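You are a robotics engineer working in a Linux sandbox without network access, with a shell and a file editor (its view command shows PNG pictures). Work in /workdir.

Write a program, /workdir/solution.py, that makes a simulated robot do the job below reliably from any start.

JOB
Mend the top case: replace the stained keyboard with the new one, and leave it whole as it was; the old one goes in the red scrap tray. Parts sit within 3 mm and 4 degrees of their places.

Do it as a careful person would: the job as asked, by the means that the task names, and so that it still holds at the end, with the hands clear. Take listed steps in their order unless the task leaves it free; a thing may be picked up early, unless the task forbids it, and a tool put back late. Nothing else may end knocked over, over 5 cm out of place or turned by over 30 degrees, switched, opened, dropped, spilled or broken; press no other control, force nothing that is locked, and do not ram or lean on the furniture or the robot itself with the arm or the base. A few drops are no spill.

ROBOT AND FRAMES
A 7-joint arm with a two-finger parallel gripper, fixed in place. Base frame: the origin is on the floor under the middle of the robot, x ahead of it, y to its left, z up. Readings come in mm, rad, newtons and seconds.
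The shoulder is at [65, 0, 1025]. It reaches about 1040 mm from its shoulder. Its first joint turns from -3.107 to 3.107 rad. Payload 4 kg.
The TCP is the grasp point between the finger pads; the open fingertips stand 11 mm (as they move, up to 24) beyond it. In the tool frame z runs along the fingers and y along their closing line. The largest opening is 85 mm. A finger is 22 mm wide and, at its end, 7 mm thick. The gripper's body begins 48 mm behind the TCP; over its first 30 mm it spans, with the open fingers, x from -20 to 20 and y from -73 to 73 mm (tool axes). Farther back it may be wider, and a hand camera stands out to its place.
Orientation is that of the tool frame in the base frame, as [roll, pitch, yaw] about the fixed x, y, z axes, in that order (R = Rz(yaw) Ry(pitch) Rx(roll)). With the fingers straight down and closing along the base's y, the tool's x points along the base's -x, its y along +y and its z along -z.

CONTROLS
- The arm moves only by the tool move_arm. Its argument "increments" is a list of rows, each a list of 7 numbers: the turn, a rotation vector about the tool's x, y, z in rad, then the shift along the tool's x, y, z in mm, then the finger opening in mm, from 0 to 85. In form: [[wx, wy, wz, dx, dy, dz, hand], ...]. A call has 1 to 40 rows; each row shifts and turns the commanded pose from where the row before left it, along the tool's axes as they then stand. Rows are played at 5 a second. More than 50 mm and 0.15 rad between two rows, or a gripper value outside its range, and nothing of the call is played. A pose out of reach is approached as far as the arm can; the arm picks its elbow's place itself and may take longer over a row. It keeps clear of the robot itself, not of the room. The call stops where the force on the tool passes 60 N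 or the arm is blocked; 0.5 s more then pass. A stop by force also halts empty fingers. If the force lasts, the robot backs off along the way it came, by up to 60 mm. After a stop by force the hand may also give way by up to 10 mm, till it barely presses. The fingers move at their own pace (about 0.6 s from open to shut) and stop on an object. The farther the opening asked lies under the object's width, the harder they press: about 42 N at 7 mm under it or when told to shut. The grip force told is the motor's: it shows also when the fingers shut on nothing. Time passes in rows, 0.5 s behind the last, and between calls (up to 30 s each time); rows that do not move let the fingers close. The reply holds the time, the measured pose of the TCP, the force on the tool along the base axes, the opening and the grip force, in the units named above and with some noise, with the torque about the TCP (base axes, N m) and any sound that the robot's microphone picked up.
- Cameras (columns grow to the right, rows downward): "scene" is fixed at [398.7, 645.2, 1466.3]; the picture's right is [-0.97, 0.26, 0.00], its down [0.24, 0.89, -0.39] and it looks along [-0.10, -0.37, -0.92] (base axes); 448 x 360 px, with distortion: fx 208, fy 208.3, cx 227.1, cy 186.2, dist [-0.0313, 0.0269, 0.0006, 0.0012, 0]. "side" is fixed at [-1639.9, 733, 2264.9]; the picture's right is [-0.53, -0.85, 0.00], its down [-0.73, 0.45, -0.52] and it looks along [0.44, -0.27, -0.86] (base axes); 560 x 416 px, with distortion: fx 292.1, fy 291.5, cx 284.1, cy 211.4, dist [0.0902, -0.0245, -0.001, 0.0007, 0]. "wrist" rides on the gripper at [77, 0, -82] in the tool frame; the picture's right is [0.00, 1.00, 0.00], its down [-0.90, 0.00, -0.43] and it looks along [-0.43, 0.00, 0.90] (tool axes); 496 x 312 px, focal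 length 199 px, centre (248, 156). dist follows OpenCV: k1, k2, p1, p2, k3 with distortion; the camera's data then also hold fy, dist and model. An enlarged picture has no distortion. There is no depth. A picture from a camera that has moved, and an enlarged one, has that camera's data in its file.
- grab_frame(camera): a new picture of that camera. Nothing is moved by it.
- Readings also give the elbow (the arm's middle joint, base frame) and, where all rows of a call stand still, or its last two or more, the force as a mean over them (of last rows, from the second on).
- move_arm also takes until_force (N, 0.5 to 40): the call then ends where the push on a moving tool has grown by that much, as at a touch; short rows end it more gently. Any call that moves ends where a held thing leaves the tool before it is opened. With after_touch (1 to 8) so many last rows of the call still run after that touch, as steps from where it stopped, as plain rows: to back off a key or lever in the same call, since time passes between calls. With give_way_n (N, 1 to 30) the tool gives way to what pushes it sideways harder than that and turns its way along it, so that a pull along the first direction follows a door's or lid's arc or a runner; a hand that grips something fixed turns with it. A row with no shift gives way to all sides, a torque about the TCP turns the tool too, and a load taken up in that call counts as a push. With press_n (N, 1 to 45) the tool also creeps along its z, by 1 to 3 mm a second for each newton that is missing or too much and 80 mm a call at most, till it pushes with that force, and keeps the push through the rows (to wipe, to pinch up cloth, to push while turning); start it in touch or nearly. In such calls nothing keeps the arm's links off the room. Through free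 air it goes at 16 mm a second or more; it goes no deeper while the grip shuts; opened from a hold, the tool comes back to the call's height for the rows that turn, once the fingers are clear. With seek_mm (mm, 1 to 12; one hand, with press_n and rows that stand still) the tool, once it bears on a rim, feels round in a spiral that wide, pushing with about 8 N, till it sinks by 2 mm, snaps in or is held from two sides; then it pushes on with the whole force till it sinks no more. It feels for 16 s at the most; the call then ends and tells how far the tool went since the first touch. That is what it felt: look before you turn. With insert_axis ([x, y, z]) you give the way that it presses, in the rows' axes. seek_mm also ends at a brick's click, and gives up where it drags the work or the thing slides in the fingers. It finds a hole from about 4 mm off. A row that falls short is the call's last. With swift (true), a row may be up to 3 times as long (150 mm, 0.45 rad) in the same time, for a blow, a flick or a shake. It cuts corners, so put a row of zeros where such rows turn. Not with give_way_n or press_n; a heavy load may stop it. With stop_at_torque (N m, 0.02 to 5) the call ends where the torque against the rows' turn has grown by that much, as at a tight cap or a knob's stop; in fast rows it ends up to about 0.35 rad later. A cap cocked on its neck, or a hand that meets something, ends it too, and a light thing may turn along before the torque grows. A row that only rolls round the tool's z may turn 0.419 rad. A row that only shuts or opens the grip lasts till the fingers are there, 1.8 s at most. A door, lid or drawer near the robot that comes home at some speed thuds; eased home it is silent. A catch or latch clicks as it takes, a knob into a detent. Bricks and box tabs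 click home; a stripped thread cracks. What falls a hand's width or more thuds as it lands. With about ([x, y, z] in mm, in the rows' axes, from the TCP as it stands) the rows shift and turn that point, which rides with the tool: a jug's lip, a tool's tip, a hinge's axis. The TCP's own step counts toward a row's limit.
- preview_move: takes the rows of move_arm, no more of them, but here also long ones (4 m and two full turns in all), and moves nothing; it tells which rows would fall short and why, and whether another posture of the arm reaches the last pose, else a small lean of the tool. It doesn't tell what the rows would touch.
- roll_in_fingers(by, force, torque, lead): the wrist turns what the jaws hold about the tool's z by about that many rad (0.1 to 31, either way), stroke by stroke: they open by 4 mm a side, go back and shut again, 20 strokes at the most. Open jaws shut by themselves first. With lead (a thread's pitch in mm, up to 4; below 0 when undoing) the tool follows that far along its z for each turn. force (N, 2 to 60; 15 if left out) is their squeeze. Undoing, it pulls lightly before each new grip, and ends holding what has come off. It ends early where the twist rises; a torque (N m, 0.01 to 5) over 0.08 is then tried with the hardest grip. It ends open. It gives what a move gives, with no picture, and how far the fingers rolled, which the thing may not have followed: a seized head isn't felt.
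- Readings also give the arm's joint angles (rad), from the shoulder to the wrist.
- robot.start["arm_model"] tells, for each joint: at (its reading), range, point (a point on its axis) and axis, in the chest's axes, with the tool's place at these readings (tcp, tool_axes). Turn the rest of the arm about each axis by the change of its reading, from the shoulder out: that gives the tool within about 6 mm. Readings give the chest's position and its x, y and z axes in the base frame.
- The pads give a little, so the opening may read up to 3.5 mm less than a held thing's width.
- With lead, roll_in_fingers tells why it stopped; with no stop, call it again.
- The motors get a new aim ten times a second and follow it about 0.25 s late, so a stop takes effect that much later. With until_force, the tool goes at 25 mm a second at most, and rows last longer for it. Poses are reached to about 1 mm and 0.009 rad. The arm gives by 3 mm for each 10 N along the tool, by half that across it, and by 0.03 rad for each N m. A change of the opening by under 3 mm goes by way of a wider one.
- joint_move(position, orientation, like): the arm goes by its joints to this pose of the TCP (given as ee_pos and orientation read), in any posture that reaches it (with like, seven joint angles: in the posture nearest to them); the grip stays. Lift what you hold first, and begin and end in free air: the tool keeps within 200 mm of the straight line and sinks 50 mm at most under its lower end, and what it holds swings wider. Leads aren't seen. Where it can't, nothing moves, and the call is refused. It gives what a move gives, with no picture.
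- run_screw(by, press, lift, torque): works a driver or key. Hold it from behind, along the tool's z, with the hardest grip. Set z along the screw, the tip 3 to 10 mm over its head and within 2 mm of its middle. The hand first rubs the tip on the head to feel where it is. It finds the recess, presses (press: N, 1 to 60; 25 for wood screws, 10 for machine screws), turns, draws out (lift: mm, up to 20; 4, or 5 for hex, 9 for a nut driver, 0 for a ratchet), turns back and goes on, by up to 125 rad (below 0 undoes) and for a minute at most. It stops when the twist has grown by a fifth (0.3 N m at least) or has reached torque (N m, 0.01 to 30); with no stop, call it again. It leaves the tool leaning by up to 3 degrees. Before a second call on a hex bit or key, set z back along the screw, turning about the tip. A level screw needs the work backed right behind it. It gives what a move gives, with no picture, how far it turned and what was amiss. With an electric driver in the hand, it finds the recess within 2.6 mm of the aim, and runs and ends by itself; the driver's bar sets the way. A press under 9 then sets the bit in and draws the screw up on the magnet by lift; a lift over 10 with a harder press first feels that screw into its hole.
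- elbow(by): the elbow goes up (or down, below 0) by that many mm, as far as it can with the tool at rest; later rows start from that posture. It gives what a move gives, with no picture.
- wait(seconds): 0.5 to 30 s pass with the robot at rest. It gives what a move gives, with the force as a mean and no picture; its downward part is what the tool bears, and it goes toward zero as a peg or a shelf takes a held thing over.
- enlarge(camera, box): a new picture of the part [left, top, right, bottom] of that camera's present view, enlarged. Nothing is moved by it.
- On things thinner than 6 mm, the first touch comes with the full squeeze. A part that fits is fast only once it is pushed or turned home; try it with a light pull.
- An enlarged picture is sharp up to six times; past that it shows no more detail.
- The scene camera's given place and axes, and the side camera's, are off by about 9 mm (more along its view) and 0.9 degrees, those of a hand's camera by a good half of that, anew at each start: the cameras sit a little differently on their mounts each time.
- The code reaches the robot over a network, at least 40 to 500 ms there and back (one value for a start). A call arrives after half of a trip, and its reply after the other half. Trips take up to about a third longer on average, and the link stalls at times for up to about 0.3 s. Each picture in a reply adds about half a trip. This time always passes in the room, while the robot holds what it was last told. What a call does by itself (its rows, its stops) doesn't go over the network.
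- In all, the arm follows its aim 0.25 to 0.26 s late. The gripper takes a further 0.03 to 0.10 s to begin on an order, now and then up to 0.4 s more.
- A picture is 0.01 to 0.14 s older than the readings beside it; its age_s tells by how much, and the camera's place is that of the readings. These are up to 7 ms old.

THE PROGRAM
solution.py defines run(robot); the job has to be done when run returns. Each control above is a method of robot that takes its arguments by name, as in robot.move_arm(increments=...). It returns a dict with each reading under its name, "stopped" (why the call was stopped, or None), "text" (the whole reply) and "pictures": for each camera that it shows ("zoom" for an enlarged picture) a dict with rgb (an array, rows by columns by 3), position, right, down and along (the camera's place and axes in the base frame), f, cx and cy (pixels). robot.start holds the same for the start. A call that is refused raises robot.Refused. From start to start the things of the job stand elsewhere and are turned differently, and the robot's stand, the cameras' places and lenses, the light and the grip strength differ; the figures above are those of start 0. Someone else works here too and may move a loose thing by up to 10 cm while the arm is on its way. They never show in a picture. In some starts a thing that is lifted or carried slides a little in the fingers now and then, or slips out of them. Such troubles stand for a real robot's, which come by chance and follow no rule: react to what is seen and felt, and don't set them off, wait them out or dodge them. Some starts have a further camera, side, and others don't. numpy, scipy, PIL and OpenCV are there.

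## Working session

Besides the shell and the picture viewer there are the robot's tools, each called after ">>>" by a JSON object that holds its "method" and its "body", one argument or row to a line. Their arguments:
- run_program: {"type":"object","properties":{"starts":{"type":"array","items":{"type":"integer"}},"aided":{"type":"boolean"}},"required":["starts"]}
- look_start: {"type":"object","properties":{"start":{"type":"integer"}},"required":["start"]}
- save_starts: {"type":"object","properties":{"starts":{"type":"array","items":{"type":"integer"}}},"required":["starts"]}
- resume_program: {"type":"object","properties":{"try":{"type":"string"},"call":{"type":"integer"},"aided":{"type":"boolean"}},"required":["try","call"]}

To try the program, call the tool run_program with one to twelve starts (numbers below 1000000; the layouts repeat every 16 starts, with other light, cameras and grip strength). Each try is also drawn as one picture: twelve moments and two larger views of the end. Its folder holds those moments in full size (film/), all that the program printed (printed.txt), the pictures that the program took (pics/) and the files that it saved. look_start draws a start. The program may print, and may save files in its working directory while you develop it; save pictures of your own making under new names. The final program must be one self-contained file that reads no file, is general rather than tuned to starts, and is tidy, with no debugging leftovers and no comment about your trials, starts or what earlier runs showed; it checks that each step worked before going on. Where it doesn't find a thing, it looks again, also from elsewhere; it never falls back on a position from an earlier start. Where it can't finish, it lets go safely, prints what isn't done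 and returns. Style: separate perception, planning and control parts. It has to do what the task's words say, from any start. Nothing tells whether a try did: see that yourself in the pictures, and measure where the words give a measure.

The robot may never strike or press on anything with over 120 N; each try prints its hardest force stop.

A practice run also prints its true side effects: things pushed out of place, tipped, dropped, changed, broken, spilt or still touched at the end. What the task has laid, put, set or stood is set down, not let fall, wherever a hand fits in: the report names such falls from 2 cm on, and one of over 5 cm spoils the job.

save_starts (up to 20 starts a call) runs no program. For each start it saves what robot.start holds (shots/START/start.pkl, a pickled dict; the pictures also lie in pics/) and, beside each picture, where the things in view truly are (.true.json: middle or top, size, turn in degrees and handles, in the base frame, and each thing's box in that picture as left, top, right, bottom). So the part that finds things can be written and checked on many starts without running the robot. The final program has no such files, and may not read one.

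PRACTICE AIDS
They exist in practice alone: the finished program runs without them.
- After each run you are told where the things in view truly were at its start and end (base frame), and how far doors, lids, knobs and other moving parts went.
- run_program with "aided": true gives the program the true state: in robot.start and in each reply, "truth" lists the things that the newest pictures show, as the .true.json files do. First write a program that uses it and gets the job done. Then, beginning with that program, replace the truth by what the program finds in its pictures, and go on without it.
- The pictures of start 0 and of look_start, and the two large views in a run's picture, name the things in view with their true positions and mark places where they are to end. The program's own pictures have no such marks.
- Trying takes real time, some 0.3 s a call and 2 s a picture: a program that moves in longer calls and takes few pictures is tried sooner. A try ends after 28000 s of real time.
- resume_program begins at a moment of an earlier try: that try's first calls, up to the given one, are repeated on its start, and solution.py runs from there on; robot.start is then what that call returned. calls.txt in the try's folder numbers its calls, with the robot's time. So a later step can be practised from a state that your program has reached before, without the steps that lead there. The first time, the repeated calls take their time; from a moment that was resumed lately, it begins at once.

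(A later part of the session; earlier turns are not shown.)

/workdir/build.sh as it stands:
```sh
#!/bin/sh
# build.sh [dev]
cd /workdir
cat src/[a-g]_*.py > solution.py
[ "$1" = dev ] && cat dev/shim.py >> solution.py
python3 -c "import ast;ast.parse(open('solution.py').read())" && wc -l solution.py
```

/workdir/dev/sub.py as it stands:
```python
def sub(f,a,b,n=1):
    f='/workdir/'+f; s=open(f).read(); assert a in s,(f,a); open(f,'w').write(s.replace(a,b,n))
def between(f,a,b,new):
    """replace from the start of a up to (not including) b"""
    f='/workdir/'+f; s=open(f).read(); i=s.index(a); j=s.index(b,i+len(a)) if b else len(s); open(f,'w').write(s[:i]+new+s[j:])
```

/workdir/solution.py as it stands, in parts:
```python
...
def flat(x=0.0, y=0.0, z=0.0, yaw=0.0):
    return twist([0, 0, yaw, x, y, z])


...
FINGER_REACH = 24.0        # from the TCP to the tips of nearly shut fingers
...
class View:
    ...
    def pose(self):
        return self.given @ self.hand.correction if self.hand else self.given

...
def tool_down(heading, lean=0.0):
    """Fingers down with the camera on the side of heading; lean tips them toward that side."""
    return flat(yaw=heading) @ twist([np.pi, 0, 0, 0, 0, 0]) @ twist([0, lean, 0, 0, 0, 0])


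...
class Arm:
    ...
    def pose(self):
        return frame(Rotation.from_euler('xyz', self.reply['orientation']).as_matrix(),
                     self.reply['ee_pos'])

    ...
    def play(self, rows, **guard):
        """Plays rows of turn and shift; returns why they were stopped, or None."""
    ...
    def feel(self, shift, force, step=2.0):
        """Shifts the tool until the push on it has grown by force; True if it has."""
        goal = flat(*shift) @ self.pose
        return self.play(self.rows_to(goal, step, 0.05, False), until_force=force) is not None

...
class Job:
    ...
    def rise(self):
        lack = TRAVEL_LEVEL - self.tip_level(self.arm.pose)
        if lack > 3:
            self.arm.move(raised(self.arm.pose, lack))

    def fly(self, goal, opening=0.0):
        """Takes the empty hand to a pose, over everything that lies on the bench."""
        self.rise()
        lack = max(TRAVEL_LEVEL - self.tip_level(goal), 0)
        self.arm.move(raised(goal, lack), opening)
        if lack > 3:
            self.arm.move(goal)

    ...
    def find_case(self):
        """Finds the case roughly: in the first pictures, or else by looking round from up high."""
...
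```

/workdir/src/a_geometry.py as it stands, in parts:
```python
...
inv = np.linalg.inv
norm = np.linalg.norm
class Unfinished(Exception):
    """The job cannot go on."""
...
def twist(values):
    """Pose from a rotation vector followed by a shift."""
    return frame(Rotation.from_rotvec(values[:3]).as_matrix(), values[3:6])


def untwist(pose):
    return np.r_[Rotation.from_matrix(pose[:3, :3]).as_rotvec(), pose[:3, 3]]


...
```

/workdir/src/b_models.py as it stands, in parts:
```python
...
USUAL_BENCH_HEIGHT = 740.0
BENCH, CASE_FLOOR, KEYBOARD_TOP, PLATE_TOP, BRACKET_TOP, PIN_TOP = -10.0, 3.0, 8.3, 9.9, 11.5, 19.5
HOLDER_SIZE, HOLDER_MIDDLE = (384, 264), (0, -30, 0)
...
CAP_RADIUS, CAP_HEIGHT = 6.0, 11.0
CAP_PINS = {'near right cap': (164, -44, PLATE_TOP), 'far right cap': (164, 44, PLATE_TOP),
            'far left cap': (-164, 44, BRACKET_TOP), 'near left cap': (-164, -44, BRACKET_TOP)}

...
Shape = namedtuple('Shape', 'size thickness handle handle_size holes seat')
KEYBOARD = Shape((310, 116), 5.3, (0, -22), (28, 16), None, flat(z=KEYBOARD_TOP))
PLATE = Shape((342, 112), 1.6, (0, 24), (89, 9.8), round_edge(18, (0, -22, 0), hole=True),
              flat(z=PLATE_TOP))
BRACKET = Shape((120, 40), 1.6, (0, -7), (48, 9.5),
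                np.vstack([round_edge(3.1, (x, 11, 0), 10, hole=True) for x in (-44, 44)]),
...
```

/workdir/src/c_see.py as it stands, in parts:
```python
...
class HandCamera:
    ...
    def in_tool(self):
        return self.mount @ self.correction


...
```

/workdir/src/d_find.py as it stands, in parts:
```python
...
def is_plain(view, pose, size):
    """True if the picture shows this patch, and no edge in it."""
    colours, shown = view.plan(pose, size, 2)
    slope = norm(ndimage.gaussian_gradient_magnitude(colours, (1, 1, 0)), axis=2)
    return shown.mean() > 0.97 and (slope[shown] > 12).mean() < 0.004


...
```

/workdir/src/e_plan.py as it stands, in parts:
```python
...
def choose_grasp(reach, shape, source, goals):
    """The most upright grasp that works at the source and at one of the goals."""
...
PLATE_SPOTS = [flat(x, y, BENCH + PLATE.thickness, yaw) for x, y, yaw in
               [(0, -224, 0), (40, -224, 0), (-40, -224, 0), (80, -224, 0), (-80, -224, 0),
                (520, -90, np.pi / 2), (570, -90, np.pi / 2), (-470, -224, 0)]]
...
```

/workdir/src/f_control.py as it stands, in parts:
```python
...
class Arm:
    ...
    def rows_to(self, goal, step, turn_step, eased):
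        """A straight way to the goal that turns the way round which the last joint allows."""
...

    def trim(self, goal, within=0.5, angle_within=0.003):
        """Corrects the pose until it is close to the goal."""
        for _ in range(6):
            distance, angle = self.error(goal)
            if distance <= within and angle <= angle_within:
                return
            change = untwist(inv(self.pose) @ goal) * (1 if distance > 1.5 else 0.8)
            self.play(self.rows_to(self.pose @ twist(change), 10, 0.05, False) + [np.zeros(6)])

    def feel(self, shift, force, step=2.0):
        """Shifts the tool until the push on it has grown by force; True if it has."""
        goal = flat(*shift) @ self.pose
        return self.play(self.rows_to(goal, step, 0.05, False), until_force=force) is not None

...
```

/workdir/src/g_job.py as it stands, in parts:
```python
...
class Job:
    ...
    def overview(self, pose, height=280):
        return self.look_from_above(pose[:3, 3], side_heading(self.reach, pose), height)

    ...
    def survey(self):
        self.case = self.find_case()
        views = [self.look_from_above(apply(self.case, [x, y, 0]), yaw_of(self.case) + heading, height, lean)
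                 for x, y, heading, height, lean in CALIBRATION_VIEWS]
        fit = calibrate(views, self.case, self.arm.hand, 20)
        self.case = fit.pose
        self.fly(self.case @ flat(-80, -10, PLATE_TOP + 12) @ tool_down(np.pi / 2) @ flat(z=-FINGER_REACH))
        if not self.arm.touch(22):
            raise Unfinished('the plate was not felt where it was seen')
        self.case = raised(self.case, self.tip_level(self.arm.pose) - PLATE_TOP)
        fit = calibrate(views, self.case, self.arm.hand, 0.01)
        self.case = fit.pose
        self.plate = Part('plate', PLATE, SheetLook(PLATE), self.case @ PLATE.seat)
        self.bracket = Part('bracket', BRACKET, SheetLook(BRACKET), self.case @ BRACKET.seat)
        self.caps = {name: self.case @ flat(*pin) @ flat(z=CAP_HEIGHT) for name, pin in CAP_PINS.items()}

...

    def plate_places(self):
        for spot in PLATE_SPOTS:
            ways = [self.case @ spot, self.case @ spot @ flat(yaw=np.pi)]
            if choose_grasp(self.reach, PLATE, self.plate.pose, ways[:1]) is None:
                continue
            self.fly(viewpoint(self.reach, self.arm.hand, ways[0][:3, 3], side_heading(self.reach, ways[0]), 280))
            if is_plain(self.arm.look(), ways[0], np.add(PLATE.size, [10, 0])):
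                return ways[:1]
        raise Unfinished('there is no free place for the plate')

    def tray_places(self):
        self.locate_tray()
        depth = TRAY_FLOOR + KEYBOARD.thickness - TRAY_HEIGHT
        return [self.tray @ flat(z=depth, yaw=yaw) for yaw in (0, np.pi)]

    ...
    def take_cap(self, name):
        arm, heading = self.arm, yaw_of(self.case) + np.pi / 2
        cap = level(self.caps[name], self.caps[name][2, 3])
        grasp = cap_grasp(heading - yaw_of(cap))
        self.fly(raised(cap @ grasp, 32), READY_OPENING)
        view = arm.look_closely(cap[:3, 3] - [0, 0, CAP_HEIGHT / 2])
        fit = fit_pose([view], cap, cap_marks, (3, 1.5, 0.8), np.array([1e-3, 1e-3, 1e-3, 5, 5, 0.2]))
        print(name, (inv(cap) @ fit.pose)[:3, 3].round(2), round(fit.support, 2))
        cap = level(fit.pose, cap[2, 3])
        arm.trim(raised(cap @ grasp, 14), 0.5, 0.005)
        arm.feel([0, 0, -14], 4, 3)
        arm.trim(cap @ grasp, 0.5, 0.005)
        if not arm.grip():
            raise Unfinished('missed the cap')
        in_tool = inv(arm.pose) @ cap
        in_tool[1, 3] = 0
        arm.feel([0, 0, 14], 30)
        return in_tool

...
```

>>> {"method": "run_program", "body": {
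  "starts": [2],
  "aided": true
}}

```text
start 2: the program ran to its end; ended at 366 s after 301 calls; force stops 0; side effects: none; picture: runs/009_start2/film.png
truly, at the start (base frame, mm): new keyboard middle [192.0, 685.0, 751.0], turned -113.0 degrees; backing plate middle [449.0, 506.0, 764.0], turned -45.0 degrees; steel bracket middle [341.0, 614.0, 765.0], turned -45.0 degrees; retaining cap middle [534.0, 359.0, 766.0], turned -45.0 degrees; retaining cap middle [596.0, 421.0, 766.0], turned -45.0 degrees; stained keyboard middle [449.0, 506.0, 764.0], turned -45.0 degrees; red scrap tray top [624.0, 252.0, 744.0], turned -55.0 degrees
truly, at the end (base frame, mm): new keyboard middle [192.0, 685.0, 751.0], turned -113.0 degrees; backing plate middle [449.0, 506.0, 764.0], turned -45.0 degrees; steel bracket middle [341.0, 613.0, 765.0], turned -45.0 degrees; retaining cap middle [302.0, 591.0, 767.0], turned -45.0 degrees; retaining cap middle [364.0, 653.0, 767.0], turned -45.0 degrees; stained keyboard middle [449.0, 506.0, 764.0], turned -45.0 degrees; red scrap tray top [624.0, 252.0, 744.0], turned -55.0 degrees; address label middle [102.0, 895.0, 815.0], turned -45.0 degrees; leaflet middle [662.0, 699.0, 873.0], turned -49.0 degrees; label feeder middle [121.0, 913.0, 777.0], turned -45.0 degrees
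-0.1(0.1) 0.8:0.8(0.4) 1.2:1.3(0.8) 1.6:1.4(0.7) 2.0:2.3(0.2) 1.6:2.3(0.2) 1.2:1.2(0.7) 0.8:1.3(0.6) 0.4:0.8(0.4) 0.0:-0.0(0.2) -0.4:-0.0(0.2) -0.8:-0.0(0.2) -1.2:-0.8(0.4) -1.6:-0.8(0.4) -2.0:-2.3(0.2) -1.6:-2.1(0.2) -1.2:-0.8(0.5) -0.8:-0.9(0.5) -0.4:-0.9(0.5) -0.0:-0.0(0.3)
axis 5 0.4:0.0(0.0) 0.8:1.0(0.2) 1.2:0.9(0.2) 1.6:2.2(0.0) 2.0:2.0(0.0) 1.6:2.1(0.0) 1.2:1.0(0.2) 0.8:1.1(0.3) 0.4:1.1(0.3) 0.0:-0.0(0.2) -0.4:0.1(0.1) -0.8:0.1(0.1) -1.2:-1.1(0.2) -1.6:-1.0(0.2) -2.0:-1.8(0.3) -1.6:-1.7(0.3) -1.2:-0.9(0.3) -0.8:-1.0(0.3) -0.4:-1.0(0.3) -0.0:-0.0(0.2)
axis 2 2.0:0.0(0.1) 4.0:0.0(0.1) 6.0:9.0(0.2) 8.0:9.0(0.1) 10.0:9.0(0.1) 8.0:9.0(0.1) 6.0:9.0(0.1) 4.0:9.0(0.1) 2.0:0.0(0.1) 0.0:0.0(0.1) -2.0:0.0(0.1) -4.0:0.0(0.1) -6.0:0.0(0.1) -8.0:-9.0(0.3) -10.0:-9.0(0.1) -8.0:-9.0(0.1) -6.0:-9.0(0.1) -4.0:-9.0(0.1) -2.0:0.0(0.2) 0.0:0.0(0.2)
   z 2 [0. 0. 2.] [-0.  0.  0.] [1.346, 1.016, 0.407, 1.011, -0.375, 1.183, -0.187]
   z 4 [-0.6  0.5  4. ] [-0.  0.  0.] [1.346, 1.016, 0.407, 1.018, -0.375, 1.176, -0.185]
   z 6 [-0.4  0.4  6.2] [-0.  0.  0.] [1.346, 1.019, 0.405, 1.018, -0.375, 1.175, -0.185]
   z 8 [-1.2  0.8  8.4] [-0.  0.  0.] [1.346, 1.021, 0.405, 1.023, -0.375, 1.168, -0.183]
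   z 10 [-0.3  0.4 10.5] [-0.  0.  0.] [1.346, 1.025, 0.403, 1.019, -0.377, 1.166, -0.185]
   z 12 [-0.2  0.4 12.4] [-0.  0.  0.] [1.346, 1.028, 0.403, 1.021, -0.377, 1.162, -0.183]
   z 10 [-0.2  0.4  9.9] [-0.  0.  0.] [1.346, 1.025, 0.403, 1.019, -0.375, 1.166, -0.185]
   z 8 [-0.5  0.4  7.8] [-0.  0.  0.] [1.346, 1.021, 0.403, 1.019, -0.375, 1.169, -0.185]
   z 6 [-0.8  0.6  6.2] [-0.  0.  0.] [1.346, 1.018, 0.403, 1.019, -0.374, 1.171, -0.185]
   z 4 [-0.8  0.5  3.8] [-0.  0.  0.] [1.346, 1.016, 0.403, 1.018, -0.372, 1.176, -0.187]
   z 2 [-0.5  0.8  2.4] [-2. -1.  0.] [1.344, 1.016, 0.403, 1.012, -0.372, 1.182, -0.188]
   z 0 [-0.8  0.6 -0.4] [-0.  0.  0.] [1.344, 1.011, 0.403, 1.014, -0.37, 1.185, -0.188]
   z 2 [-0.6  0.6  2. ] [-0.  0.  0.] [1.344, 1.014, 0.403, 1.014, -0.37, 1.182, -0.188]
   z 4 [-0.6  0.6  4.1] [-0.  0.  0.] [1.344, 1.016, 0.401, 1.016, -0.372, 1.176, -0.187]
   z 6 [-0.3  0.6  6.3] [-0.  0.  0.] [1.344, 1.019, 0.401, 1.018, -0.372, 1.173, -0.187]
   z 8 [-1.   1.1  8.3] [-0.  0.  0.] [1.344, 1.019, 0.4, 1.023, -0.372, 1.166, -0.185]
   z 10 [-0.7  1.1 10.6] [-0.  0.  0.] [1.344, 1.023, 0.4, 1.023, -0.372, 1.162, -0.185]
   z 12 [-0.9  0.2 12.2] [-0.  0.  0.] [1.344, 1.025, 0.398, 1.025, -0.374, 1.159, -0.187]
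END clock 366.0 calls 301 views 7 cpu 3
```

```bash
cd /workdir && grep -v '#' runs/009_start2/printed.txt | cut -c1-330
```

```text
  holder 0.58 [431.2 490.8 750. ] y134.00 rp[0. 0.]
  holder 0.39 [425.2 484.8 750. ] y136.00 rp[0. 0.]
  holder 0.50 [431.13 486.56 750.  ] y134.00 rp[0. 0.]
  cal [448.11 505.67 748.8 ] y-44.97 rp[0. 0.] sup 0.97 corr [-1.41  3.36 -0.32] [-2.65  2.28  5.03] | true-est xy [0.9 0.3] yaw -0.0 tilt 0 z [758.0, 770.0]
  cal [448.13 505.69 749.8 ] y-44.99 rp[0. 0.] sup 0.98 corr [-2.1   3.45 -0.22] [-2.66  2.15  4.1 ] | true-est xy [0.9 0.3] yaw -0.0 tilt 0 z [758.0, 770.0]
plate True 9.8
plate True 9.8
plate open True 9.7
plate 12 True 10.1
cap nr True 21.3
cap fr True 21.4
cap fl True 23.0
cap nl True 23.0
bracket True 11.3
floor True 2.9
bar True 3.1
board True 3.0
rear True 3.0
wall True 7.4
clip True 10.2
bench True -10.0
axis 3 0.4:0.7(1.1) 0.8:1.3(0.4) 1.2:1.3(0.5) 1.6:1.3(0.5) 2.0:2.1(0.3) 1.6:2.1(0.5) 1.2:1.6(0.6) 0.8:1.6(0.5) 0.4:0.0(0.8) 0.0:-0.1(0.5) -0.4:0.0(0.5) -0.8:-0.5(0.5) -1.2:-0.6(0.4) -1.6:-0.6(0.5) -2.0:-2.2(0.8) -1.6:-2.3(0.5) -1.2:-1.1(0.8) -0.8:-1.1(0.8) -0.4:-0.3(0.8) -0.0:0.0(1.2)
axis 4 0.4:-0.2(0.1) 0.8:-0.2(0.1) 1.2:-0.2(0.1) 1.6:0.8(0.2) 2.0:0.8(0.2) 1.6:0.8(0.2) 1.2:0.8(0.2) 0.8:0.6(0.5) 0.4:-0.4(0.4) 0.0:-0.3(0.5) -0.4:-1.4(0.4) -0.8:-1.2(0.5) -1.2:-1.2(0.5) -1.6:-1.8(0.6) -2.0:-2.7(0.5) -1.6:-2.6(0.7) -1.2:-1.7(0.9) -0.8:-1.8(0.7) -0.4:-1.8(0.7) -0.0:-0.3(0.5)
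axis 5 0.4:0.1(0.1) 0.8:0.1(0.1) 1.2:1.2(0.2) 1.6:1.0(0.2) 2.0:2.2(0.2) 1.6:1.0(1.2) 1.2:1.4(1.1) 0.8:1.3(1.1) 0.4:-0.3(0.9) 0.0:-0.1(1.0) -0.4:-1.1(1.0) -0.8:-0.9(1.1) -1.2:-1.9(1.1) -1.6:-1.8(1.2) -2.0:-3.1(0.2) -1.6:-1.6(0.1) -1.2:-1.9(0.0) -0.8:-1.8(0.0) -0.4:-0.4(0.3) -0.0:-0.6(0.3)
axis 2 2.0:-0.0(0.1) 4.0:-0.0(0.1) 6.0:-0.0(0.0) 8.0:8.0(0.1) 10.0:8.0(0.1) 8.0:8.0(0.1) 6.0:8.0(0.1) 4.0:-1.0(1.0) 2.0:-1.0(0.8) 0.0:-1.0(0.9) -2.0:-1.0(0.9) -4.0:-1.0(0.9) -6.0:-9.0(0.9) -8.0:-9.0(0.9) -10.0:-9.0(0.9) -8.0:-9.0(0.9) -6.0:-9.0(0.9) -4.0:-9.0(0.9) -2.0:-9.0(0.9) 0.0:-1.0(1.0)
   z 2 [-0.   0.3  1.5] [-0. -0. -0.] [0.791, 1.127, 0.405, 0.749, -0.375, 1.314, 0.276]
   z 4 [0.1 0.3 3.9] [-0. -2. -0.] [0.791, 1.131, 0.403, 0.749, -0.375, 1.311, 0.276]
   z 6 [0.3 0.6 5.8] [-0. -2. -0.] [0.791, 1.133, 0.403, 0.75, -0.375, 1.307, 0.276]
   z 8 [0.5 0.6 7.7] [-0. -2. -0.] [0.791, 1.134, 0.401, 0.75, -0.375, 1.306, 0.276]
   z 10 [-0.1  0.6  9.6] [-0. -0. -0.] [0.791, 1.136, 0.401, 0.757, -0.375, 1.297, 0.278]
   z 12 [ 0.   0.8 12.1] [-0. -2. -0.] [0.791, 1.138, 0.4, 0.759, -0.375, 1.293, 0.278]
   z 10 [-0.3  0.7  9.8] [-0. -2. -0.] [0.791, 1.134, 0.401, 0.759, -0.375, 1.297, 0.278]
   z 8 [-0.2  0.5  7.9] [-0. -2. -0.] [0.791, 1.133, 0.4, 0.757, -0.374, 1.3, 0.278]
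   z 6 [-0.7  0.3  5.6] [-0. -2. -0.] [0.791, 1.129, 0.4, 0.757, -0.374, 1.304, 0.276]
   z 4 [-0.9  0.6  3.5] [-0. -0. -0.] [0.791, 1.126, 0.4, 0.757, -0.372, 1.307, 0.276]
   z 2 [-0.5  0.5  2.3] [-0. -2. -0.] [0.789, 1.126, 0.4, 0.752, -0.372, 1.311, 0.276]
   z 0 [-0.4  0.7 -0.2] [-0. -0. -0.] [0.789, 1.124, 0.4, 0.75, -0.37, 1.316, 0.274]
   z 2 [-0.2  0.6  2.7] [-0. -2. -0.] [0.789, 1.127, 0.4, 0.75, -0.372, 1.312, 0.274]
   z 4 [-0.1  0.5  4. ] [-0. -2. -0.] [0.789, 1.129, 0.4, 0.75, -0.372, 1.309, 0.274]
   z 6 [0.  0.5 6.1] [-0. -2. -0.] [0.789, 1.133, 0.398, 0.752, -0.372, 1.306, 0.274]
   z 8 [0.2 0.6 7.7] [-0. -2. -0.] [0.789, 1.134, 0.398, 0.752, -0.372, 1.302, 0.274]
   z 10 [0.3 0.6 9.5] [-0. -2. -0.] [0.789, 1.136, 0.398, 0.754, -0.372, 1.299, 0.276]
   z 12 [ 0.5  0.5 12. ] [-0. -2. -0.] [0.789, 1.14, 0.396, 0.754, -0.372, 1.295, 0.276]
axis 3 0.4:-0.1(0.4) 0.8:0.8(0.7) 1.2:1.6(0.6) 1.6:1.6(0.7) 2.0:1.9(0.5) 1.6:2.3(0.5) 1.2:1.5(0.7) 0.8:1.4(0.7) 0.4:0.8(0.5) 0.0:0.4(0.5) -0.4:0.3(0.0) -0.8:-1.2(0.5) -1.2:-1.1(0.4) -1.6:-1.1(0.4) -2.0:-1.9(0.3) -1.6:-1.9(0.2) -1.2:-1.1(0.3) -0.8:-1.2(0.4) -0.4:-0.5(0.5) -0.0:0.6(0.2)
axis 4 0.4:-0.1(0.1) 0.8:0.8(0.4) 1.2:1.3(0.8) 1.6:1.4(0.7) 2.0:2.3(0.2) 1.6:2.3(0.2) 1.2:1.2(0.7) 0.8:1.3(0.6) 0.4:0.8(0.4) 0.0:-0.0(0.2) -0.4:-0.0(0.2) -0.8:-0.0(0.2) -1.2:-0.8(0.4) -1.6:-0.8(0.4) -2.0:-2.3(0.2) -1.6:-2.1(0.2) -1.2:-0.8(0.5) -0.8:-0.9(0.5) -0.4:-0.9(0.5) -0.0:-0.0(0.3)
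axis 5 0.4:0.0(0.0) 0.8:1.0(0.2) 1.2:0.9(0.2) 1.6:2.2(0.0) 2.0:2.0(0.0) 1.6:2.1(0.0) 1.2:1.0(0.2) 0.8:1.1(0.3) 0.4:1.1(0.3) 0.0:-0.0(0.2) -0.4:0.1(0.1) -0.8:0.1(0.1) -1.2:-1.1(0.2) -1.6:-1.0(0.2) -2.0:-1.8(0.3) -1.6:-1.7(0.3) -1.2:-0.9(0.3) -0.8:-1.0(0.3) -0.4:-1.0(0.3) -0.0:-0.0(0.2)
axis 2 2.0:0.0(0.1) 4.0:0.0(0.1) 6.0:9.0(0.2) 8.0:9.0(0.1) 10.0:9.0(0.1) 8.0:9.0(0.1) 6.0:9.0(0.1) 4.0:9.0(0.1) 2.0:0.0(0.1) 0.0:0.0(0.1) -2.0:0.0(0.1) -4.0:0.0(0.1) -6.0:0.0(0.1) -8.0:-9.0(0.3) -10.0:-9.0(0.1) -8.0:-9.0(0.1) -6.0:-9.0(0.1) -4.0:-9.0(0.1) -2.0:0.0(0.2) 0.0:0.0(0.2)
   z 2 [0. 0. 2.] [-0.  0.  0.] [1.346, 1.016, 0.407, 1.011, -0.375, 1.183, -0.187]
   z 4 [-0.6  0.5  4. ] [-0.  0.  0.] [1.346, 1.016, 0.407, 1.018, -0.375, 1.176, -0.185]
   z 6 [-0.4  0.4  6.2] [-0.  0.  0.] [1.346, 1.019, 0.405, 1.018, -0.375, 1.175, -0.185]
   z 8 [-1.2  0.8  8.4] [-0.  0.  0.] [1.346, 1.021, 0.405, 1.023, -0.375, 1.168, -0.183]
   z 10 [-0.3  0.4 10.5] [-0.  0.  0.] [1.346, 1.025, 0.403, 1.019, -0.377, 1.166, -0.185]
   z 12 [-0.2  0.4 12.4] [-0.  0.  0.] [1.346, 1.028, 0.403, 1.021, -0.377, 1.162, -0.183]
   z 10 [-0.2  0.4  9.9] [-0.  0.  0.] [1.346, 1.025, 0.403, 1.019, -0.375, 1.166, -0.185]
   z 8 [-0.5  0.4  7.8] [-0.  0.  0.] [1.346, 1.021, 0.403, 1.019, -0.375, 1.169, -0.185]
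   z 6 [-0.8  0.6  6.2] [-0.  0.  0.] [1.346, 1.018, 0.403, 1.019, -0.374, 1.171, -0.185]
   z 4 [-0.8  0.5  3.8] [-0.  0.  0.] [1.346, 1.016, 0.403, 1.018, -0.372, 1.176, -0.187]
   z 2 [-0.5  0.8  2.4] [-2. -1.  0.] [1.344, 1.016, 0.403, 1.012, -0.372, 1.182, -0.188]
   z 0 [-0.8  0.6 -0.4] [-0.  0.  0.] [1.344, 1.011, 0.403, 1.014, -0.37, 1.185, -0.188]
   z 2 [-0.6  0.6  2. ] [-0.  0.  0.] [1.344, 1.014, 0.403, 1.014, -0.37, 1.182, -0.188]
   z 4 [-0.6  0.6  4.1] [-0.  0.  0.] [1.344, 1.016, 0.401, 1.016, -0.372, 1.176, -0.187]
   z 6 [-0.3  0.6  6.3] [-0.  0.  0.] [1.344, 1.019, 0.401, 1.018, -0.372, 1.173, -0.187]
   z 8 [-1.   1.1  8.3] [-0.  0.  0.] [1.344, 1.019, 0.4, 1.023, -0.372, 1.166, -0.185]
   z 10 [-0.7  1.1 10.6] [-0.  0.  0.] [1.344, 1.023, 0.4, 1.023, -0.372, 1.162, -0.185]
   z 12 [-0.9  0.2 12.2] [-0.  0.  0.] [1.344, 1.025, 0.398, 1.025, -0.374, 1.159, -0.187]
END clock 366.0 calls 301 views 7 cpu 3
```

```bash
cd /workdir && cat > dev/x2.py <<'EOF'

def _run(robot):
    job = Job(robot); job.case = job.find_case(); arm = job.arm
    def tool(x,y,z,h=np.pi/2): return job.case @ flat(x,y,z) @ tool_down(h) @ flat(z=-FINGER_REACH)
    job.fly(tool(164,44,60))
    print(arm.reply['text']); print({k:v for k,v in arm.reply.items() if k not in ('text','pictures','truth')})
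    for ax,st,n in ((0,0.25,12),(1,0.25,12),(2,-0.5,24),(2,0.5,10)):
        out=[]
        for i in range(n):
            d=np.zeros(3); d[ax]=st
            arm.play([np.r_[0,0,0,arm.pose[:3,:3].T@d],np.zeros(6)])
            out.append(str(arm.reply['ee_pos']))
        print('axis',ax,' '.join(out), arm.reply['orientation'])
    for ax in range(3):
        out=[]
        for i in range(8):
            d=np.zeros(3); d[ax]=0.003
            arm.play([np.r_[arm.pose[:3,:3].T@d,0,0,0],np.zeros(6)])
            out.append(str(np.degrees(arm.reply['orientation']))+str(arm.reply['ee_pos']))
        print('rot',ax,'\n    '.join(out))
    job.fly(tool(-80,-10,25)); arm.feel([0,0,-25],3); print(arm.reply['text'])
    for i in range(3): arm.play([np.zeros(6)]*2); print(arm.reply['ee_pos'],arm.force)
    arm.play([np.zeros(6)]*4,press_n=3); print(arm.reply['text'])
    for i in range(3): arm.play([np.zeros(6)]*2); print(arm.reply['ee_pos'],arm.force)
    for i in range(8): arm.play([[0,0,0,0,0,-.4],np.zeros(6),np.zeros(6)]); print(arm.reply['ee_pos'],arm.force)
    job.rise()
EOF
./build.sh dev; cat dev/x2.py >> solution.py
```

```text
1224 solution.py
```

>>> {"method": "run_program", "body": {
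  "starts": [2],
  "aided": true
}}

```text
start 2: the program ran to its end; ended at 115 s after 105 calls; force stops 0; side effects: none; picture: runs/010_start2/film.png
truly, at the start (base frame, mm): new keyboard middle [192.0, 685.0, 751.0], turned -113.0 degrees; backing plate middle [449.0, 506.0, 764.0], turned -45.0 degrees; steel bracket middle [341.0, 614.0, 765.0], turned -45.0 degrees; retaining cap middle [534.0, 359.0, 766.0], turned -45.0 degrees; retaining cap middle [596.0, 421.0, 766.0], turned -45.0 degrees; stained keyboard middle [449.0, 506.0, 764.0], turned -45.0 degrees; red scrap tray top [624.0, 252.0, 744.0], turned -55.0 degrees
truly, at the end (base frame, mm): new keyboard middle [192.0, 685.0, 751.0], turned -113.0 degrees; backing plate middle [449.0, 506.0, 764.0], turned -45.0 degrees; steel bracket middle [341.0, 614.0, 765.0], turned -45.0 degrees; retaining cap middle [302.0, 591.0, 767.0], turned -45.0 degrees; retaining cap middle [364.0, 653.0, 767.0], turned -45.0 degrees; stained keyboard middle [449.0, 506.0, 764.0], turned -45.0 degrees; red scrap tray top [624.0, 252.0, 744.0], turned -55.0 degrees; leaflet middle [662.0, 699.0, 873.0], turned -49.0 degrees; red scrap tray middle [624.0, 252.0, 752.0], turned -55.0 degrees; address label middle [102.0, 895.0, 815.0], turned -45.0 degrees; label feeder middle [121.0, 913.0, 777.0], turned -45.0 degrees
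[602.0, 423.9, 828.5]
    [-178.48   -0.29   44.12][602.0, 423.9, 828.3]
    [-178.48   -0.29   44.12][602.0, 423.9, 828.4]
    [-178.08   -0.11   44.12][602.2, 423.8, 828.4]
rot 2 [-178.08   -0.11   44.12][602.1, 423.8, 828.4]
    [-178.08   -0.11   44.12][602.1, 423.8, 828.5]
    [-178.08   -0.11   44.58][602.2, 423.8, 828.5]
    [-178.08   -0.11   44.58][602.2, 423.8, 828.5]
    [-178.08   -0.11   44.58][602.2, 423.8, 828.5]
    [-178.13   -0.11   45.09][602.2, 423.8, 828.5]
    [-178.13   -0.11   45.09][602.2, 423.8, 828.5]
    [-178.13   -0.11   45.09][602.2, 423.8, 828.5]
      #89 t97 {'until_force': 3} tip [-80.39  -9.3    9.5 ] F [-0.2, -0.6, 0.7] w 0.0 stopped in row 11: the force on the tool changed by as much  
clock: 96.7
ee_pos: [390.3, 558.7, 783.5]
orientation: [-3.136, 0.002, 0.769]
wrist_force: [-0.2, -0.6, 0.7]
wrist_torque: [0.01, 0.01, -0.01]
width: 0.0
finger_force: 12.5
joint angles: [1.213, 1.08, 0.459, 0.983, -0.447, 1.164, -0.03]
elbow: [195.8, 348.0, 1222.9]
joints allow a turn about the tool's z of: [3.316, -3.665]
chest position: [-0.0, 0.0, 1024.8]
chest axes: [[1.0, 0.0, 0.0], [0.0, 1.0, 0.0], [0.0, 0.0, 1.0]]
stopped in row 11: the force on the tool changed by as much as was asked; the commanded pose now lies on the row's line, as far along as the tool got
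[390.5, 558.8, 783.6] [-0.49  0.1   0.3 ]
[390.5, 558.8, 783.6] [-0.14  0.   -0.13]
[390.5, 558.8, 783.6] [ 0.19 -0.26  0.58]
      #93 t101 {'press_n': 3} tip [-80.3   -9.25   9.5 ] F [-0.32, -0.38, 2.66] w 0.0  
clock: 101.1
ee_pos: [390.4, 558.6, 783.5]
orientation: [-3.134, 0.0, 0.77]
wrist_force: [-0.7, -1.2, 2.6]
mean force: [-0.32, -0.38, 2.66]
wrist_torque: [-0.02, -0.02, -0.04]
width: 0.0
finger_force: 12.4
joint angles: [1.213, 1.08, 0.459, 0.983, -0.447, 1.162, -0.028]
elbow: [195.8, 348.0, 1222.9]
joints allow a turn about the tool's z of: [3.316, -3.665]
chest position: [-0.0, -0.1, 1024.8]
chest axes: [[1.0, 0.0, 0.0001], [0.0, 1.0, 0.0001], [-0.0001, -0.0001, 1.0]]
[390.4, 558.6, 783.5] [-0.47 -1.01  3.16]
[390.4, 558.6, 783.5] [-0.6  -0.77  2.97]
[390.4, 558.6, 783.5] [-0.63 -0.8   3.36]
[390.4, 558.5, 783.5] [-0.65 -1.37  3.87]
[390.4, 558.5, 783.5] [-0.55 -1.14  2.97]
[390.4, 558.5, 783.5] [-0.37 -0.33  2.41]
[390.4, 558.5, 783.5] [-0.38 -0.21  2.63]
[390.4, 558.5, 783.6] [-0.23  0.23  0.44]
[390.4, 558.5, 783.6] [-0.03  0.27  0.32]
[389.4, 558.8, 784.7] [-0.24  0.21  0.24]
[389.4, 558.8, 784.7] [-0.27 -0.17  0.11]
END clock 114.8 calls 105 views 1 cpu 1
```

```bash
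cd /workdir && head -42 runs/010_start2/printed.txt | cut -c1-700
```

```text
  holder 0.58 [431.2 490.8 750. ] y134.00 rp[0. 0.]
  holder 0.39 [425.2 484.8 750. ] y136.00 rp[0. 0.]
  holder 0.49 [431.13 486.56 750.  ] y134.00 rp[0. 0.]
clock: 11.3
ee_pos: [598.7, 420.6, 835.5]
orientation: [3.137, -0.004, 0.77]
wrist_force: [-0.4, 0.0, -0.1]
wrist_torque: [-0.01, 0.03, 0.0]
width: 0.0
finger_force: 17.5
joint angles: [0.805, 1.121, 0.483, 0.702, -0.436, 1.382, 0.274]
elbow: [329.7, 274.6, 1203.8]
joints allow a turn about the tool's z of: [3.491, -2.967]
chest position: [-0.0, 0.0, 1024.8]
chest axes: [[1.0, 0.0, 0.0], [0.0, 1.0, 0.0], [0.0, 0.0, 1.0]]
{'stopped': None, 'clock': 11.3, 'ee_pos': [598.7, 420.6, 835.5], 'orientation': [3.137, -0.004, 0.77], 'wrist_force': [-0.4, 0.0, -0.1], 'wrist_torque': [-0.01, 0.03, 0.0], 'width': 0.0, 'finger_force': 17.5, 'joint angles': [0.805, 1.121, 0.483, 0.702, -0.436, 1.382, 0.274], 'elbow': [329.7, 274.6, 1203.8], "joints allow a turn about the tool's z of": [3.491, -2.967], 'chest position': [-0.0, 0.0, 1024.8], 'chest axes': [[1.0, 0.0, 0.0], [0.0, 1.0, 0.0], [0.0, 0.0, 1.0]]}
axis 0 [598.7, 420.5, 836.1] [598.7, 420.4, 836.0] [599.8, 420.2, 835.4] [599.8, 420.3, 835.6] [599.8, 420.3, 835.6] [599.8, 420.3, 835.6] [600.6, 420.0, 835.5] [600.6, 420.1, 835.6] [600.9, 421.0, 835.3] [600.9, 421.1, 835.5] [602.0, 420.8, 835.2] [602.0, 420.8, 835.4] [3.137, -0.004, 0.77]
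axis 1 [602.0, 420.8, 835.3] [602.0, 420.8, 835.4] [602.2, 422.0, 835.2] [602.2, 422.0, 835.4] [602.2, 422.0, 835.3] [602.2, 422.0, 835.3] [602.3, 422.6, 835.5] [602.3, 422.6, 835.6] [602.3, 422.6, 835.6] [602.3, 422.6, 835.5] [602.5, 423.8, 835.3] [602.5, 423.7, 835.5] [3.137, -0.004, 0.77]
axis 2 [602.5, 423.8, 835.4] [602.5, 423.6, 834.3] [602.5, 423.7, 834.5] [602.6, 423.7, 833.5] [602.6, 423.8, 833.6] [602.6, 423.8, 832.6] [602.6, 423.8, 832.7] [602.7, 423.7, 831.4] [602.8, 423.7, 831.5] [601.4, 424.2, 830.2] [601.5, 424.2, 830.4] [601.6, 424.0, 829.2] [601.7, 424.1, 829.3] [601.7, 424.3, 828.5] [601.7, 424.4, 828.6] [601.9, 424.0, 827.2] [601.9, 424.1, 827.3] [602.7, 423.9, 826.3] [602.9, 423.9, 825.3] [602.8, 423.8, 825.2] [601.5, 424.3, 824.4] [601.6, 424.3, 824.4] [601.7, 424.1, 823.2] [601.8, 424.1, 823.4] [3.137, -0.004, 0.77]
axis 2 [601.8, 424.1, 823.4] [602.7, 424.0, 824.5] [602.6, 424.0, 824.5] [601.7, 424.1, 825.6] [601.7, 424.1, 825.3] [601.9, 424.0, 826.5] [601.8, 424.0, 826.3] [601.7, 424.2, 827.7] [601.7, 424.2, 827.5] [602.6, 423.8, 828.5] [3.137, -0.004, 0.77]
rot 0 [179.74  -0.23  44.12][602.6, 423.8, 828.5]
    [179.74  -0.23  44.12][602.6, 423.9, 828.5]
    [-179.62   -0.4    44.12][601.9, 424.1, 828.4]
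    [-179.62   -0.4    44.12][601.9, 424.1, 828.4]
    [-179.62   -0.4    44.12][601.9, 424.1, 828.4]
    [-179.39   -0.8    44.06][601.8, 424.0, 828.4]
    [-179.39   -0.8    44.06][601.9, 424.0, 828.4]
    [-179.39   -0.8    44.06][601.8, 424.0, 828.3]
rot 1 [-179.39   -0.8    44.06][601.8, 424.0, 828.4]
    [-178.99   -0.57   44.12][602.0, 423.9, 828.3]
    [-178.99   -0.57   44.12][601.9, 423.9, 828.4]
    [-178.99   -0.57   44.12][601.9, 423.9, 828.4]
    [-178.48   -0.29   44.12][602.0, 423.9, 828.5]
    [-178.48   -0.29   44.12][602.0, 423.9, 828.3]
    [-178.48   -0.29   44.12][602.0, 423.9, 828.4]
    [-178.08   -0.11   44.12][602.2, 423.8, 828.4]
rot 2 [-178.08   -0.11   44.12][602.1, 423.8, 828.4]
    [-178.08   -0.11   44.12][602.1, 423.8, 828.5]
    [-178.08   -0.11   44.58][602.2, 423.8, 828.5]
    [-178.08   -0.11   44.58][602.2, 423.8, 828.5]
    [-178.08   -0.11   44.58][602.2, 423.8, 828.5]
    [-178.13   -0.11   45.09][602.2, 423.8, 828.5]
```

```bash
cd /workdir && python3 - <<'EOF'
exec(open('/workdir/dev/sub.py').read())
sub('src/b_models.py',"-10.0, 3.0, 8.3, 9.9, 11.5, 19.5","-10.0, 3.0, 8.4, 9.9, 11.4, 19.5")
sub('src/b_models.py',"""CAP_PINS = {'near right cap': (164, -44, PLATE_TOP), 'far right cap': (164, 44, PLATE_TOP),
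            'far left cap': (-164, 44, BRACKET_TOP), 'near left cap': (-164, -44, BRACKET_TOP)}""",
"""CAP_SEATS = {'near right cap': (164, -44, 21.4), 'far right cap': (164, 44, 21.4),
             'far left cap': (-164, 44, 23.0), 'near left cap': (-164, -44, 23.0)}""")
sub('src/b_models.py',"(310, 116), 5.3","(310, 116), 5.4")
sub('src/b_models.py',"(342, 112), 1.6","(342, 112), 1.5")
sub('src/b_models.py',"(120, 40), 1.6","(120, 40), 1.5")
sub('src/g_job.py',"self.case @ flat(*pin) @ flat(z=CAP_HEIGHT)","self.case @ flat(*pin)",9)
sub('src/g_job.py',"CAP_PINS","CAP_SEATS",9)
between('src/f_control.py','    def trim(','    def feel(','''    def trim(self, goal, within=0.75):
        """Corrects the pose until it is as close to the goal as the arm's steps allow."""
        for _ in range(5):
            change = untwist(inv(self.pose) @ goal)
            askew = np.abs(change[:3]) > 0.0052
            if norm(change[3:5]) <= within and abs(change[5]) <= 1 and not askew.any():
                return
            change[:3] *= askew
            change *= 1 if norm(change[3:]) > 2 else 0.7
            self.play(self.rows_to(self.pose @ twist(change), 10, 0.05, False) + [np.zeros(6)])

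''')
import re
s=open('/workdir/src/g_job.py').read()
s=re.sub(r'(arm\.trim\(.*?), 1\.0, 0\.0\d+\)',r'\1, 1.2)',s)
s=re.sub(r'(arm\.trim\(.*?), 0\.\d, 0\.0\d+\)',r'\1)',s)
open('/workdir/src/g_job.py','w').write(s)
between('src/g_job.py','    def plate_places','    def tray_places','''    def plate_places(self):
        for spot in PLATE_SPOTS:
            goal = self.case @ spot
            if (choose_grasp(self.reach, PLATE, self.plate.pose, [goal])
                    and is_plain(self.overview(goal), goal @ flat(y=16), (PLATE.size[0] + 10, 76))):
                return [goal]
        raise Unfinished('there is no free place for the plate')

''')
sub('src/g_job.py',"""        in_tool = inv(arm.pose) @ cap
""","""        in_tool = inv(arm.pose) @ cap
        print('   gripped', in_tool[:3, 3].round(2), (arm.pose[:3, :3].T @ arm.force).round(1))
""")
EOF
grep -n trim src/g_job.py; ./build.sh dev
```

```text
137:        arm.trim(raised(part.pose @ grasp, 24), 1.2)
141:        arm.trim(part.pose @ grasp)
174:        arm.trim(raised(goal, height()) @ inv(part.in_tool), 1.2)
176:            arm.trim(raised(goal, 13) @ inv(part.in_tool))
250:        arm.trim(raised(cap @ grasp, 14))
252:        arm.trim(cap @ grasp)
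268:        arm.trim(raised(goal, 12) @ inv(in_tool))
1225 solution.py
```

>>> {"method": "run_program", "body": {
  "starts": [2],
  "aided": true
}}

```text
start 2: the program ran to its end; ended at 193 s after 123 calls; force stops 0; side effects: none; picture: runs/011_start2/film.png
truly, at the start (base frame, mm): new keyboard middle [192.0, 685.0, 751.0], turned -113.0 degrees; backing plate middle [449.0, 506.0, 764.0], turned -45.0 degrees; steel bracket middle [341.0, 614.0, 765.0], turned -45.0 degrees; retaining cap middle [534.0, 359.0, 766.0], turned -45.0 degrees; retaining cap middle [596.0, 421.0, 766.0], turned -45.0 degrees; stained keyboard middle [449.0, 506.0, 764.0], turned -45.0 degrees; red scrap tray top [624.0, 252.0, 744.0], turned -55.0 degrees
truly, at the end (base frame, mm): new keyboard middle [192.0, 685.0, 751.0], turned -113.0 degrees; backing plate middle [448.0, 506.0, 764.0], turned -45.0 degrees; steel bracket middle [434.0, 346.0, 759.0], turned 45.0 degrees; retaining cap middle [315.0, 525.0, 758.0], turned -45.0 degrees; stained keyboard middle [449.0, 506.0, 764.0], turned -45.0 degrees; red scrap tray top [624.0, 252.0, 744.0], turned -55.0 degrees; brown mailer right inner wall middle [-111.0, 895.0, 741.0], turned to 0.0 degrees (shut 90.0, open 0.0); address label middle [102.0, 895.0, 815.0], turned -45.0 degrees; brown mailer right wall top middle [-135.0, 919.0, 741.0], turned to 0.0 degrees (shut 90.0, open 0.0); brown mailer right front ear middle [-230.0, 884.0, 741.0], turned to -0.0 degrees (shut 90.0, open 0.0); brown mailer right outer wall middle [-159.0, 944.0, 741.0], turned to 0.0 degrees (shut 90.0, open 0.0); label feeder middle [121.0, 913.0, 777.0], turned -45.0 degrees; brown mailer right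 back ear middle [-100.0, 1014.0, 741.0], turned to 0.0 degrees (shut 90.0, open 0.0); brown mailer front wall middle [-317.0, 970.0, 741.0], turned to 0.0 degrees (shut 90.0, open 0.0)
truly, parts that move: brown mailer right inner wall turns from 90 (shut) to 0 (open) degrees: 0 at the start, 0 to 0 on the way, 0 at the end; brown mailer right wall top turns from 90 (shut) to 0 (open) degrees: 0 at the start, 0 to 0 on the way, 0 at the end; brown mailer right front ear turns from 90 (shut) to 0 (open) degrees: -0 at the start, -0 to -0 on the way, -0 at the end; brown mailer right outer wall turns from 90 (shut) to 0 (open) degrees: 0 at the start, 0 to 0 on the way, 0 at the end; brown mailer right back ear turns from 90 (shut) to 0 (open) degrees: 0 at the start, 0 to 0 on the way, 0 at the end; brown mailer front wall turns from 90 (shut) to 0 (open) degrees: 0 at the start, 0 to 0 on the way, 0 at the end
 t136 {'until_force': 15} tip [-146.54   -0.67   33.  ] F [0.4, 0.5, -0.3] w 12.2  
  v15 pick bracket True [-153.     0.    10.9] y90.00 rp[0. 0.]
  v16 gauge bracket True sup 1.00 handle [ 0.03 -0.58 24.81] x [1000.   -1.  -11.] y [   -1. -1000.    -1.] | true-est xy [ 1.3 -0.3] yaw 0.2 tilt 0 z [781.0, 793.0]
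  v17 gauge bracket True sup 1.00 handle [ 0.   -0.68 24.91] x [1000.    1.  -12.] y [    1. -1000.    -1.] | true-est xy [ 1.1 -0.3] yaw -0.2 tilt 0 z [781.0, 793.0]
  v18 gauge bracket True sup 0.81 handle [ 0.12 -0.44 24.64] x [1000.   -3.    8.] y [   -3. -1000.    -1.] | true-est xy [0.1 0.9] yaw -0.2 tilt 1 z [781.0, 793.0]
      #101 t148 {'until_force': 4} tip [ 103.72 -115.64   17.8 ] F [0.3, 0.7, -0.7] w 12.2  
      #102 t150 {'until_force': 4} tip [ 103.34 -115.45    5.2 ] F [-1.2, 0.3, 1.0] w 12.2 stopped in row 9: the force on the tool changed by as much a 
  lower bracket 0.04 [ 0.76 -0.11  0.04] y0.20 rp[-0.17 -0.03]
  v19 recognise 0.84 [ 102.52 -123.44    4.56] y179.93 rp[-2.14  0.71]
  located bracket [ 102.52 -123.44    4.56] y179.93 rp[-2.14  0.71] | true-est xy [0.7 0.1] yaw 0.1 tilt 0 z [753.0, 764.0]
  grasp (array([ 0.,  0., -1.]), array([-1.,  0.,  0.]), '[   0.  -224.    -8.5] y0.00 rp[0. 0.]')
  v20 plain False [   0.  -208.    -8.5] y0.00 rp[0. 0.]
  grasp (array([ 0.,  0., -1.]), array([-1.,  0.,  0.]), '[  40.  -224.    -8.5] y0.00 rp[0. 0.]')
  v21 plain False [  40.  -208.    -8.5] y0.00 rp[0. 0.]
  grasp (array([ 0.,  0., -1.]), array([-1.,  0.,  0.]), '[ -40.  -224.    -8.5] y0.00 rp[0. 0.]')
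  v22 plain False [ -40.  -208.    -8.5] y0.00 rp[0. 0.]
  grasp (array([ 0.,  0., -1.]), array([-1.,  0.,  0.]), '[  80.  -224.    -8.5] y0.00 rp[0. 0.]')
  v23 plain False [  80.  -208.    -8.5] y0.00 rp[0. 0.]
  grasp (array([ 0.,  0., -1.]), array([-1.,  0.,  0.]), '[ -80.  -224.    -8.5] y0.00 rp[0. 0.]')
  v24 plain False [ -80.  -208.    -8.5] y0.00 rp[0. 0.]
  grasp (array([ 0., -0., -1.]), array([1., 0., 0.]), '[520.  -90.   -8.5] y90.00 rp[0. 0.]')
  v25 plain False [504.  -90.   -8.5] y90.00 rp[0. 0.]
  grasp (array([ 0., -0., -1.]), array([1., 0., 0.]), '[570.  -90.   -8.5] y90.00 rp[0. 0.]')
  v26 plain False [554.  -90.   -8.5] y90.00 rp[0. 0.]
  grasp (array([ 0.,  0., -1.]), array([-1.,  0.,  0.]), '[-470.  -224.    -8.5] y0.00 rp[0. 0.]')
  v27 plain False [-470.  -208.    -8.5] y0.00 rp[0. 0.]
Not done: remove_plate Unfinished('there is no free place for the plate')
END clock 193.4 calls 123 views 27 cpu 14
```

```bash
cd /workdir && grep -v "#.*w [0-9.]*  $" runs/011_start2/printed.txt | sed 's/stopped in row \([0-9]*\): the force on the tool changed.*/STOP\1/' | cut -c1-200
```

```text
  holder 0.58 [431.2 490.8 750. ] y134.00 rp[0. 0.]
  holder 0.39 [425.2 484.8 750. ] y136.00 rp[0. 0.]
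  holder 0.50 [431.13 486.56 750.  ] y134.00 rp[0. 0.]
  cal [448.1  505.71 748.77] y-45.00 rp[0. 0.] sup 0.97 corr [-1.53  3.25 -0.04] [-2.6   2.24  5.09] | true-est xy [0.9 0.3] yaw -0.0 tilt 0 z [758.0, 770.0]
      #18 t38 {'until_force': 3.0} tip [-79.6   -9.99  10.93] F [0.0, -0.5, 0.3] w 0.0 STOP11
  cal [448.11 505.72 749.8 ] y-45.01 rp[0. 0.] sup 0.98 corr [-2.08  3.45  0.02] [-2.65  2.14  4.17] | true-est xy [0.9 0.3] yaw 0.0 tilt 0 z [758.0, 770.0]
near right cap [ 0.38 -0.66 -0.01] 0.55
   gripped [ 0.41 -0.1  15.  ] [-0.   0.9  0. ]
      #27 t50 {'until_force': 30} tip [164.16 -44.44  26.4 ] F [-0.4, 0.0, -0.3] w 12.4  ['heard: pop']
      #32 t57 {'until_force': 3} tip [108.73 -82.82   5.  ] F [0.0, 0.1, 0.3] w 12.4 STOP12
near right cap rests at [ 0.7  -0.38  0.  ] False
far right cap [ 0.   -0.4  -0.02] 0.6
   gripped [-0.26 -0.36 15.3 ] [-0.2  0.7 -0.3]
      #43 t71 {'until_force': 30} tip [163.88  44.16  27.  ] F [-0.3, 0.8, -0.3] w 12.5  ['heard: pop']
      #48 t78 {'until_force': 3} tip [146.51 -81.28   5.2 ] F [0.1, 0.1, 0.3] w 12.5 STOP11
far right cap rests at [ 0.47  0.5  -0.1 ] False
far left cap [-0.09 -0.37 -0.02] 0.75
   gripped [-0.45 -0.38 15.2 ] [-0.4  0.9 -0.2]
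      #59 t93 {'until_force': 30} tip [-165.21   44.16   28.6 ] F [0.4, 0.1, -0.4] w 12.4  ['heard: pop']
      #64 t100 {'until_force': 3} tip [-145.76  -82.27    5.  ] F [-0.7, -0.1, 0.5] w 12.4 STOP12
far left cap rests at [ 0.21 -0.72 -0.2 ] False
near left cap [-0.21 -0.66 -0.02] 0.4
   gripped [-0.07 -0.52 15.  ] [-0.2  0.4 -0.1]
      #74 t112 {'until_force': 30} tip [-164.22  -44.72   28.1 ] F [-0.2, -0.4, -0.6] w 12.2  ['heard: pop']
      #79 t118 {'until_force': 3} tip [-107.72  -81.43    4.8 ] F [0.2, -0.9, 0.8] w 12.2 STOP11
near left cap rests at [ 0.25  0.5  -0.2 ] False
  grasp (array([ 0., -0., -1.]), array([1., 0., 0.]), '[ 104.  -123.     4.5] y180.00 rp[0. 0.]')
      #86 t128 {'until_force': 3.0} tip [-146.24   -0.03   11.  ] F [-0.8, 0.1, 0.5] w 27.4 STOP8
  v15 pick bracket True [-153.     0.    10.9] y90.00 rp[0. 0.]
  v16 gauge bracket True sup 1.00 handle [ 0.03 -0.58 24.81] x [1000.   -1.  -11.] y [   -1. -1000.    -1.] | true-est xy [ 1.3 -0.3] yaw 0.2 tilt 0 z [781.0, 793.0]
  v17 gauge bracket True sup 1.00 handle [ 0.   -0.68 24.91] x [1000.    1.  -12.] y [    1. -1000.    -1.] | true-est xy [ 1.1 -0.3] yaw -0.2 tilt 0 z [781.0, 793.0]
  v18 gauge bracket True sup 0.81 handle [ 0.12 -0.44 24.64] x [1000.   -3.    8.] y [   -3. -1000.    -1.] | true-est xy [0.1 0.9] yaw -0.2 tilt 1 z [781.0, 793.0]
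      #102 t150 {'until_force': 4} tip [ 103.34 -115.45    5.2 ] F [-1.2, 0.3, 1.0] w 12.2 STOP9
  lower bracket 0.04 [ 0.76 -0.11  0.04] y0.20 rp[-0.17 -0.03]
  v19 recognise 0.84 [ 102.52 -123.44    4.56] y179.93 rp[-2.14  0.71]
  located bracket [ 102.52 -123.44    4.56] y179.93 rp[-2.14  0.71] | true-est xy [0.7 0.1] yaw 0.1 tilt 0 z [753.0, 764.0]
  grasp (array([ 0.,  0., -1.]), array([-1.,  0.,  0.]), '[   0.  -224.    -8.5] y0.00 rp[0. 0.]')
  v20 plain False [   0.  -208.    -8.5] y0.00 rp[0. 0.]
  grasp (array([ 0.,  0., -1.]), array([-1.,  0.,  0.]), '[  40.  -224.    -8.5] y0.00 rp[0. 0.]')
  v21 plain False [  40.  -208.    -8.5] y0.00 rp[0. 0.]
  grasp (array([ 0.,  0., -1.]), array([-1.,  0.,  0.]), '[ -40.  -224.    -8.5] y0.00 rp[0. 0.]')
  v22 plain False [ -40.  -208.    -8.5] y0.00 rp[0. 0.]
  grasp (array([ 0.,  0., -1.]), array([-1.,  0.,  0.]), '[  80.  -224.    -8.5] y0.00 rp[0. 0.]')
  v23 plain False [  80.  -208.    -8.5] y0.00 rp[0. 0.]
  grasp (array([ 0.,  0., -1.]), array([-1.,  0.,  0.]), '[ -80.  -224.    -8.5] y0.00 rp[0. 0.]')
  v24 plain False [ -80.  -208.    -8.5] y0.00 rp[0. 0.]
  grasp (array([ 0., -0., -1.]), array([1., 0., 0.]), '[520.  -90.   -8.5] y90.00 rp[0. 0.]')
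  v25 plain False [504.  -90.   -8.5] y90.00 rp[0. 0.]
  grasp (array([ 0., -0., -1.]), array([1., 0., 0.]), '[570.  -90.   -8.5] y90.00 rp[0. 0.]')
  v26 plain False [554.  -90.   -8.5] y90.00 rp[0. 0.]
  grasp (array([ 0.,  0., -1.]), array([-1.,  0.,  0.]), '[-470.  -224.    -8.5] y0.00 rp[0. 0.]')
  v27 plain False [-470.  -208.    -8.5] y0.00 rp[0. 0.]
Not done: remove_plate Unfinished('there is no free place for the plate')
END clock 193.4 calls 123 views 27 cpu 14
```

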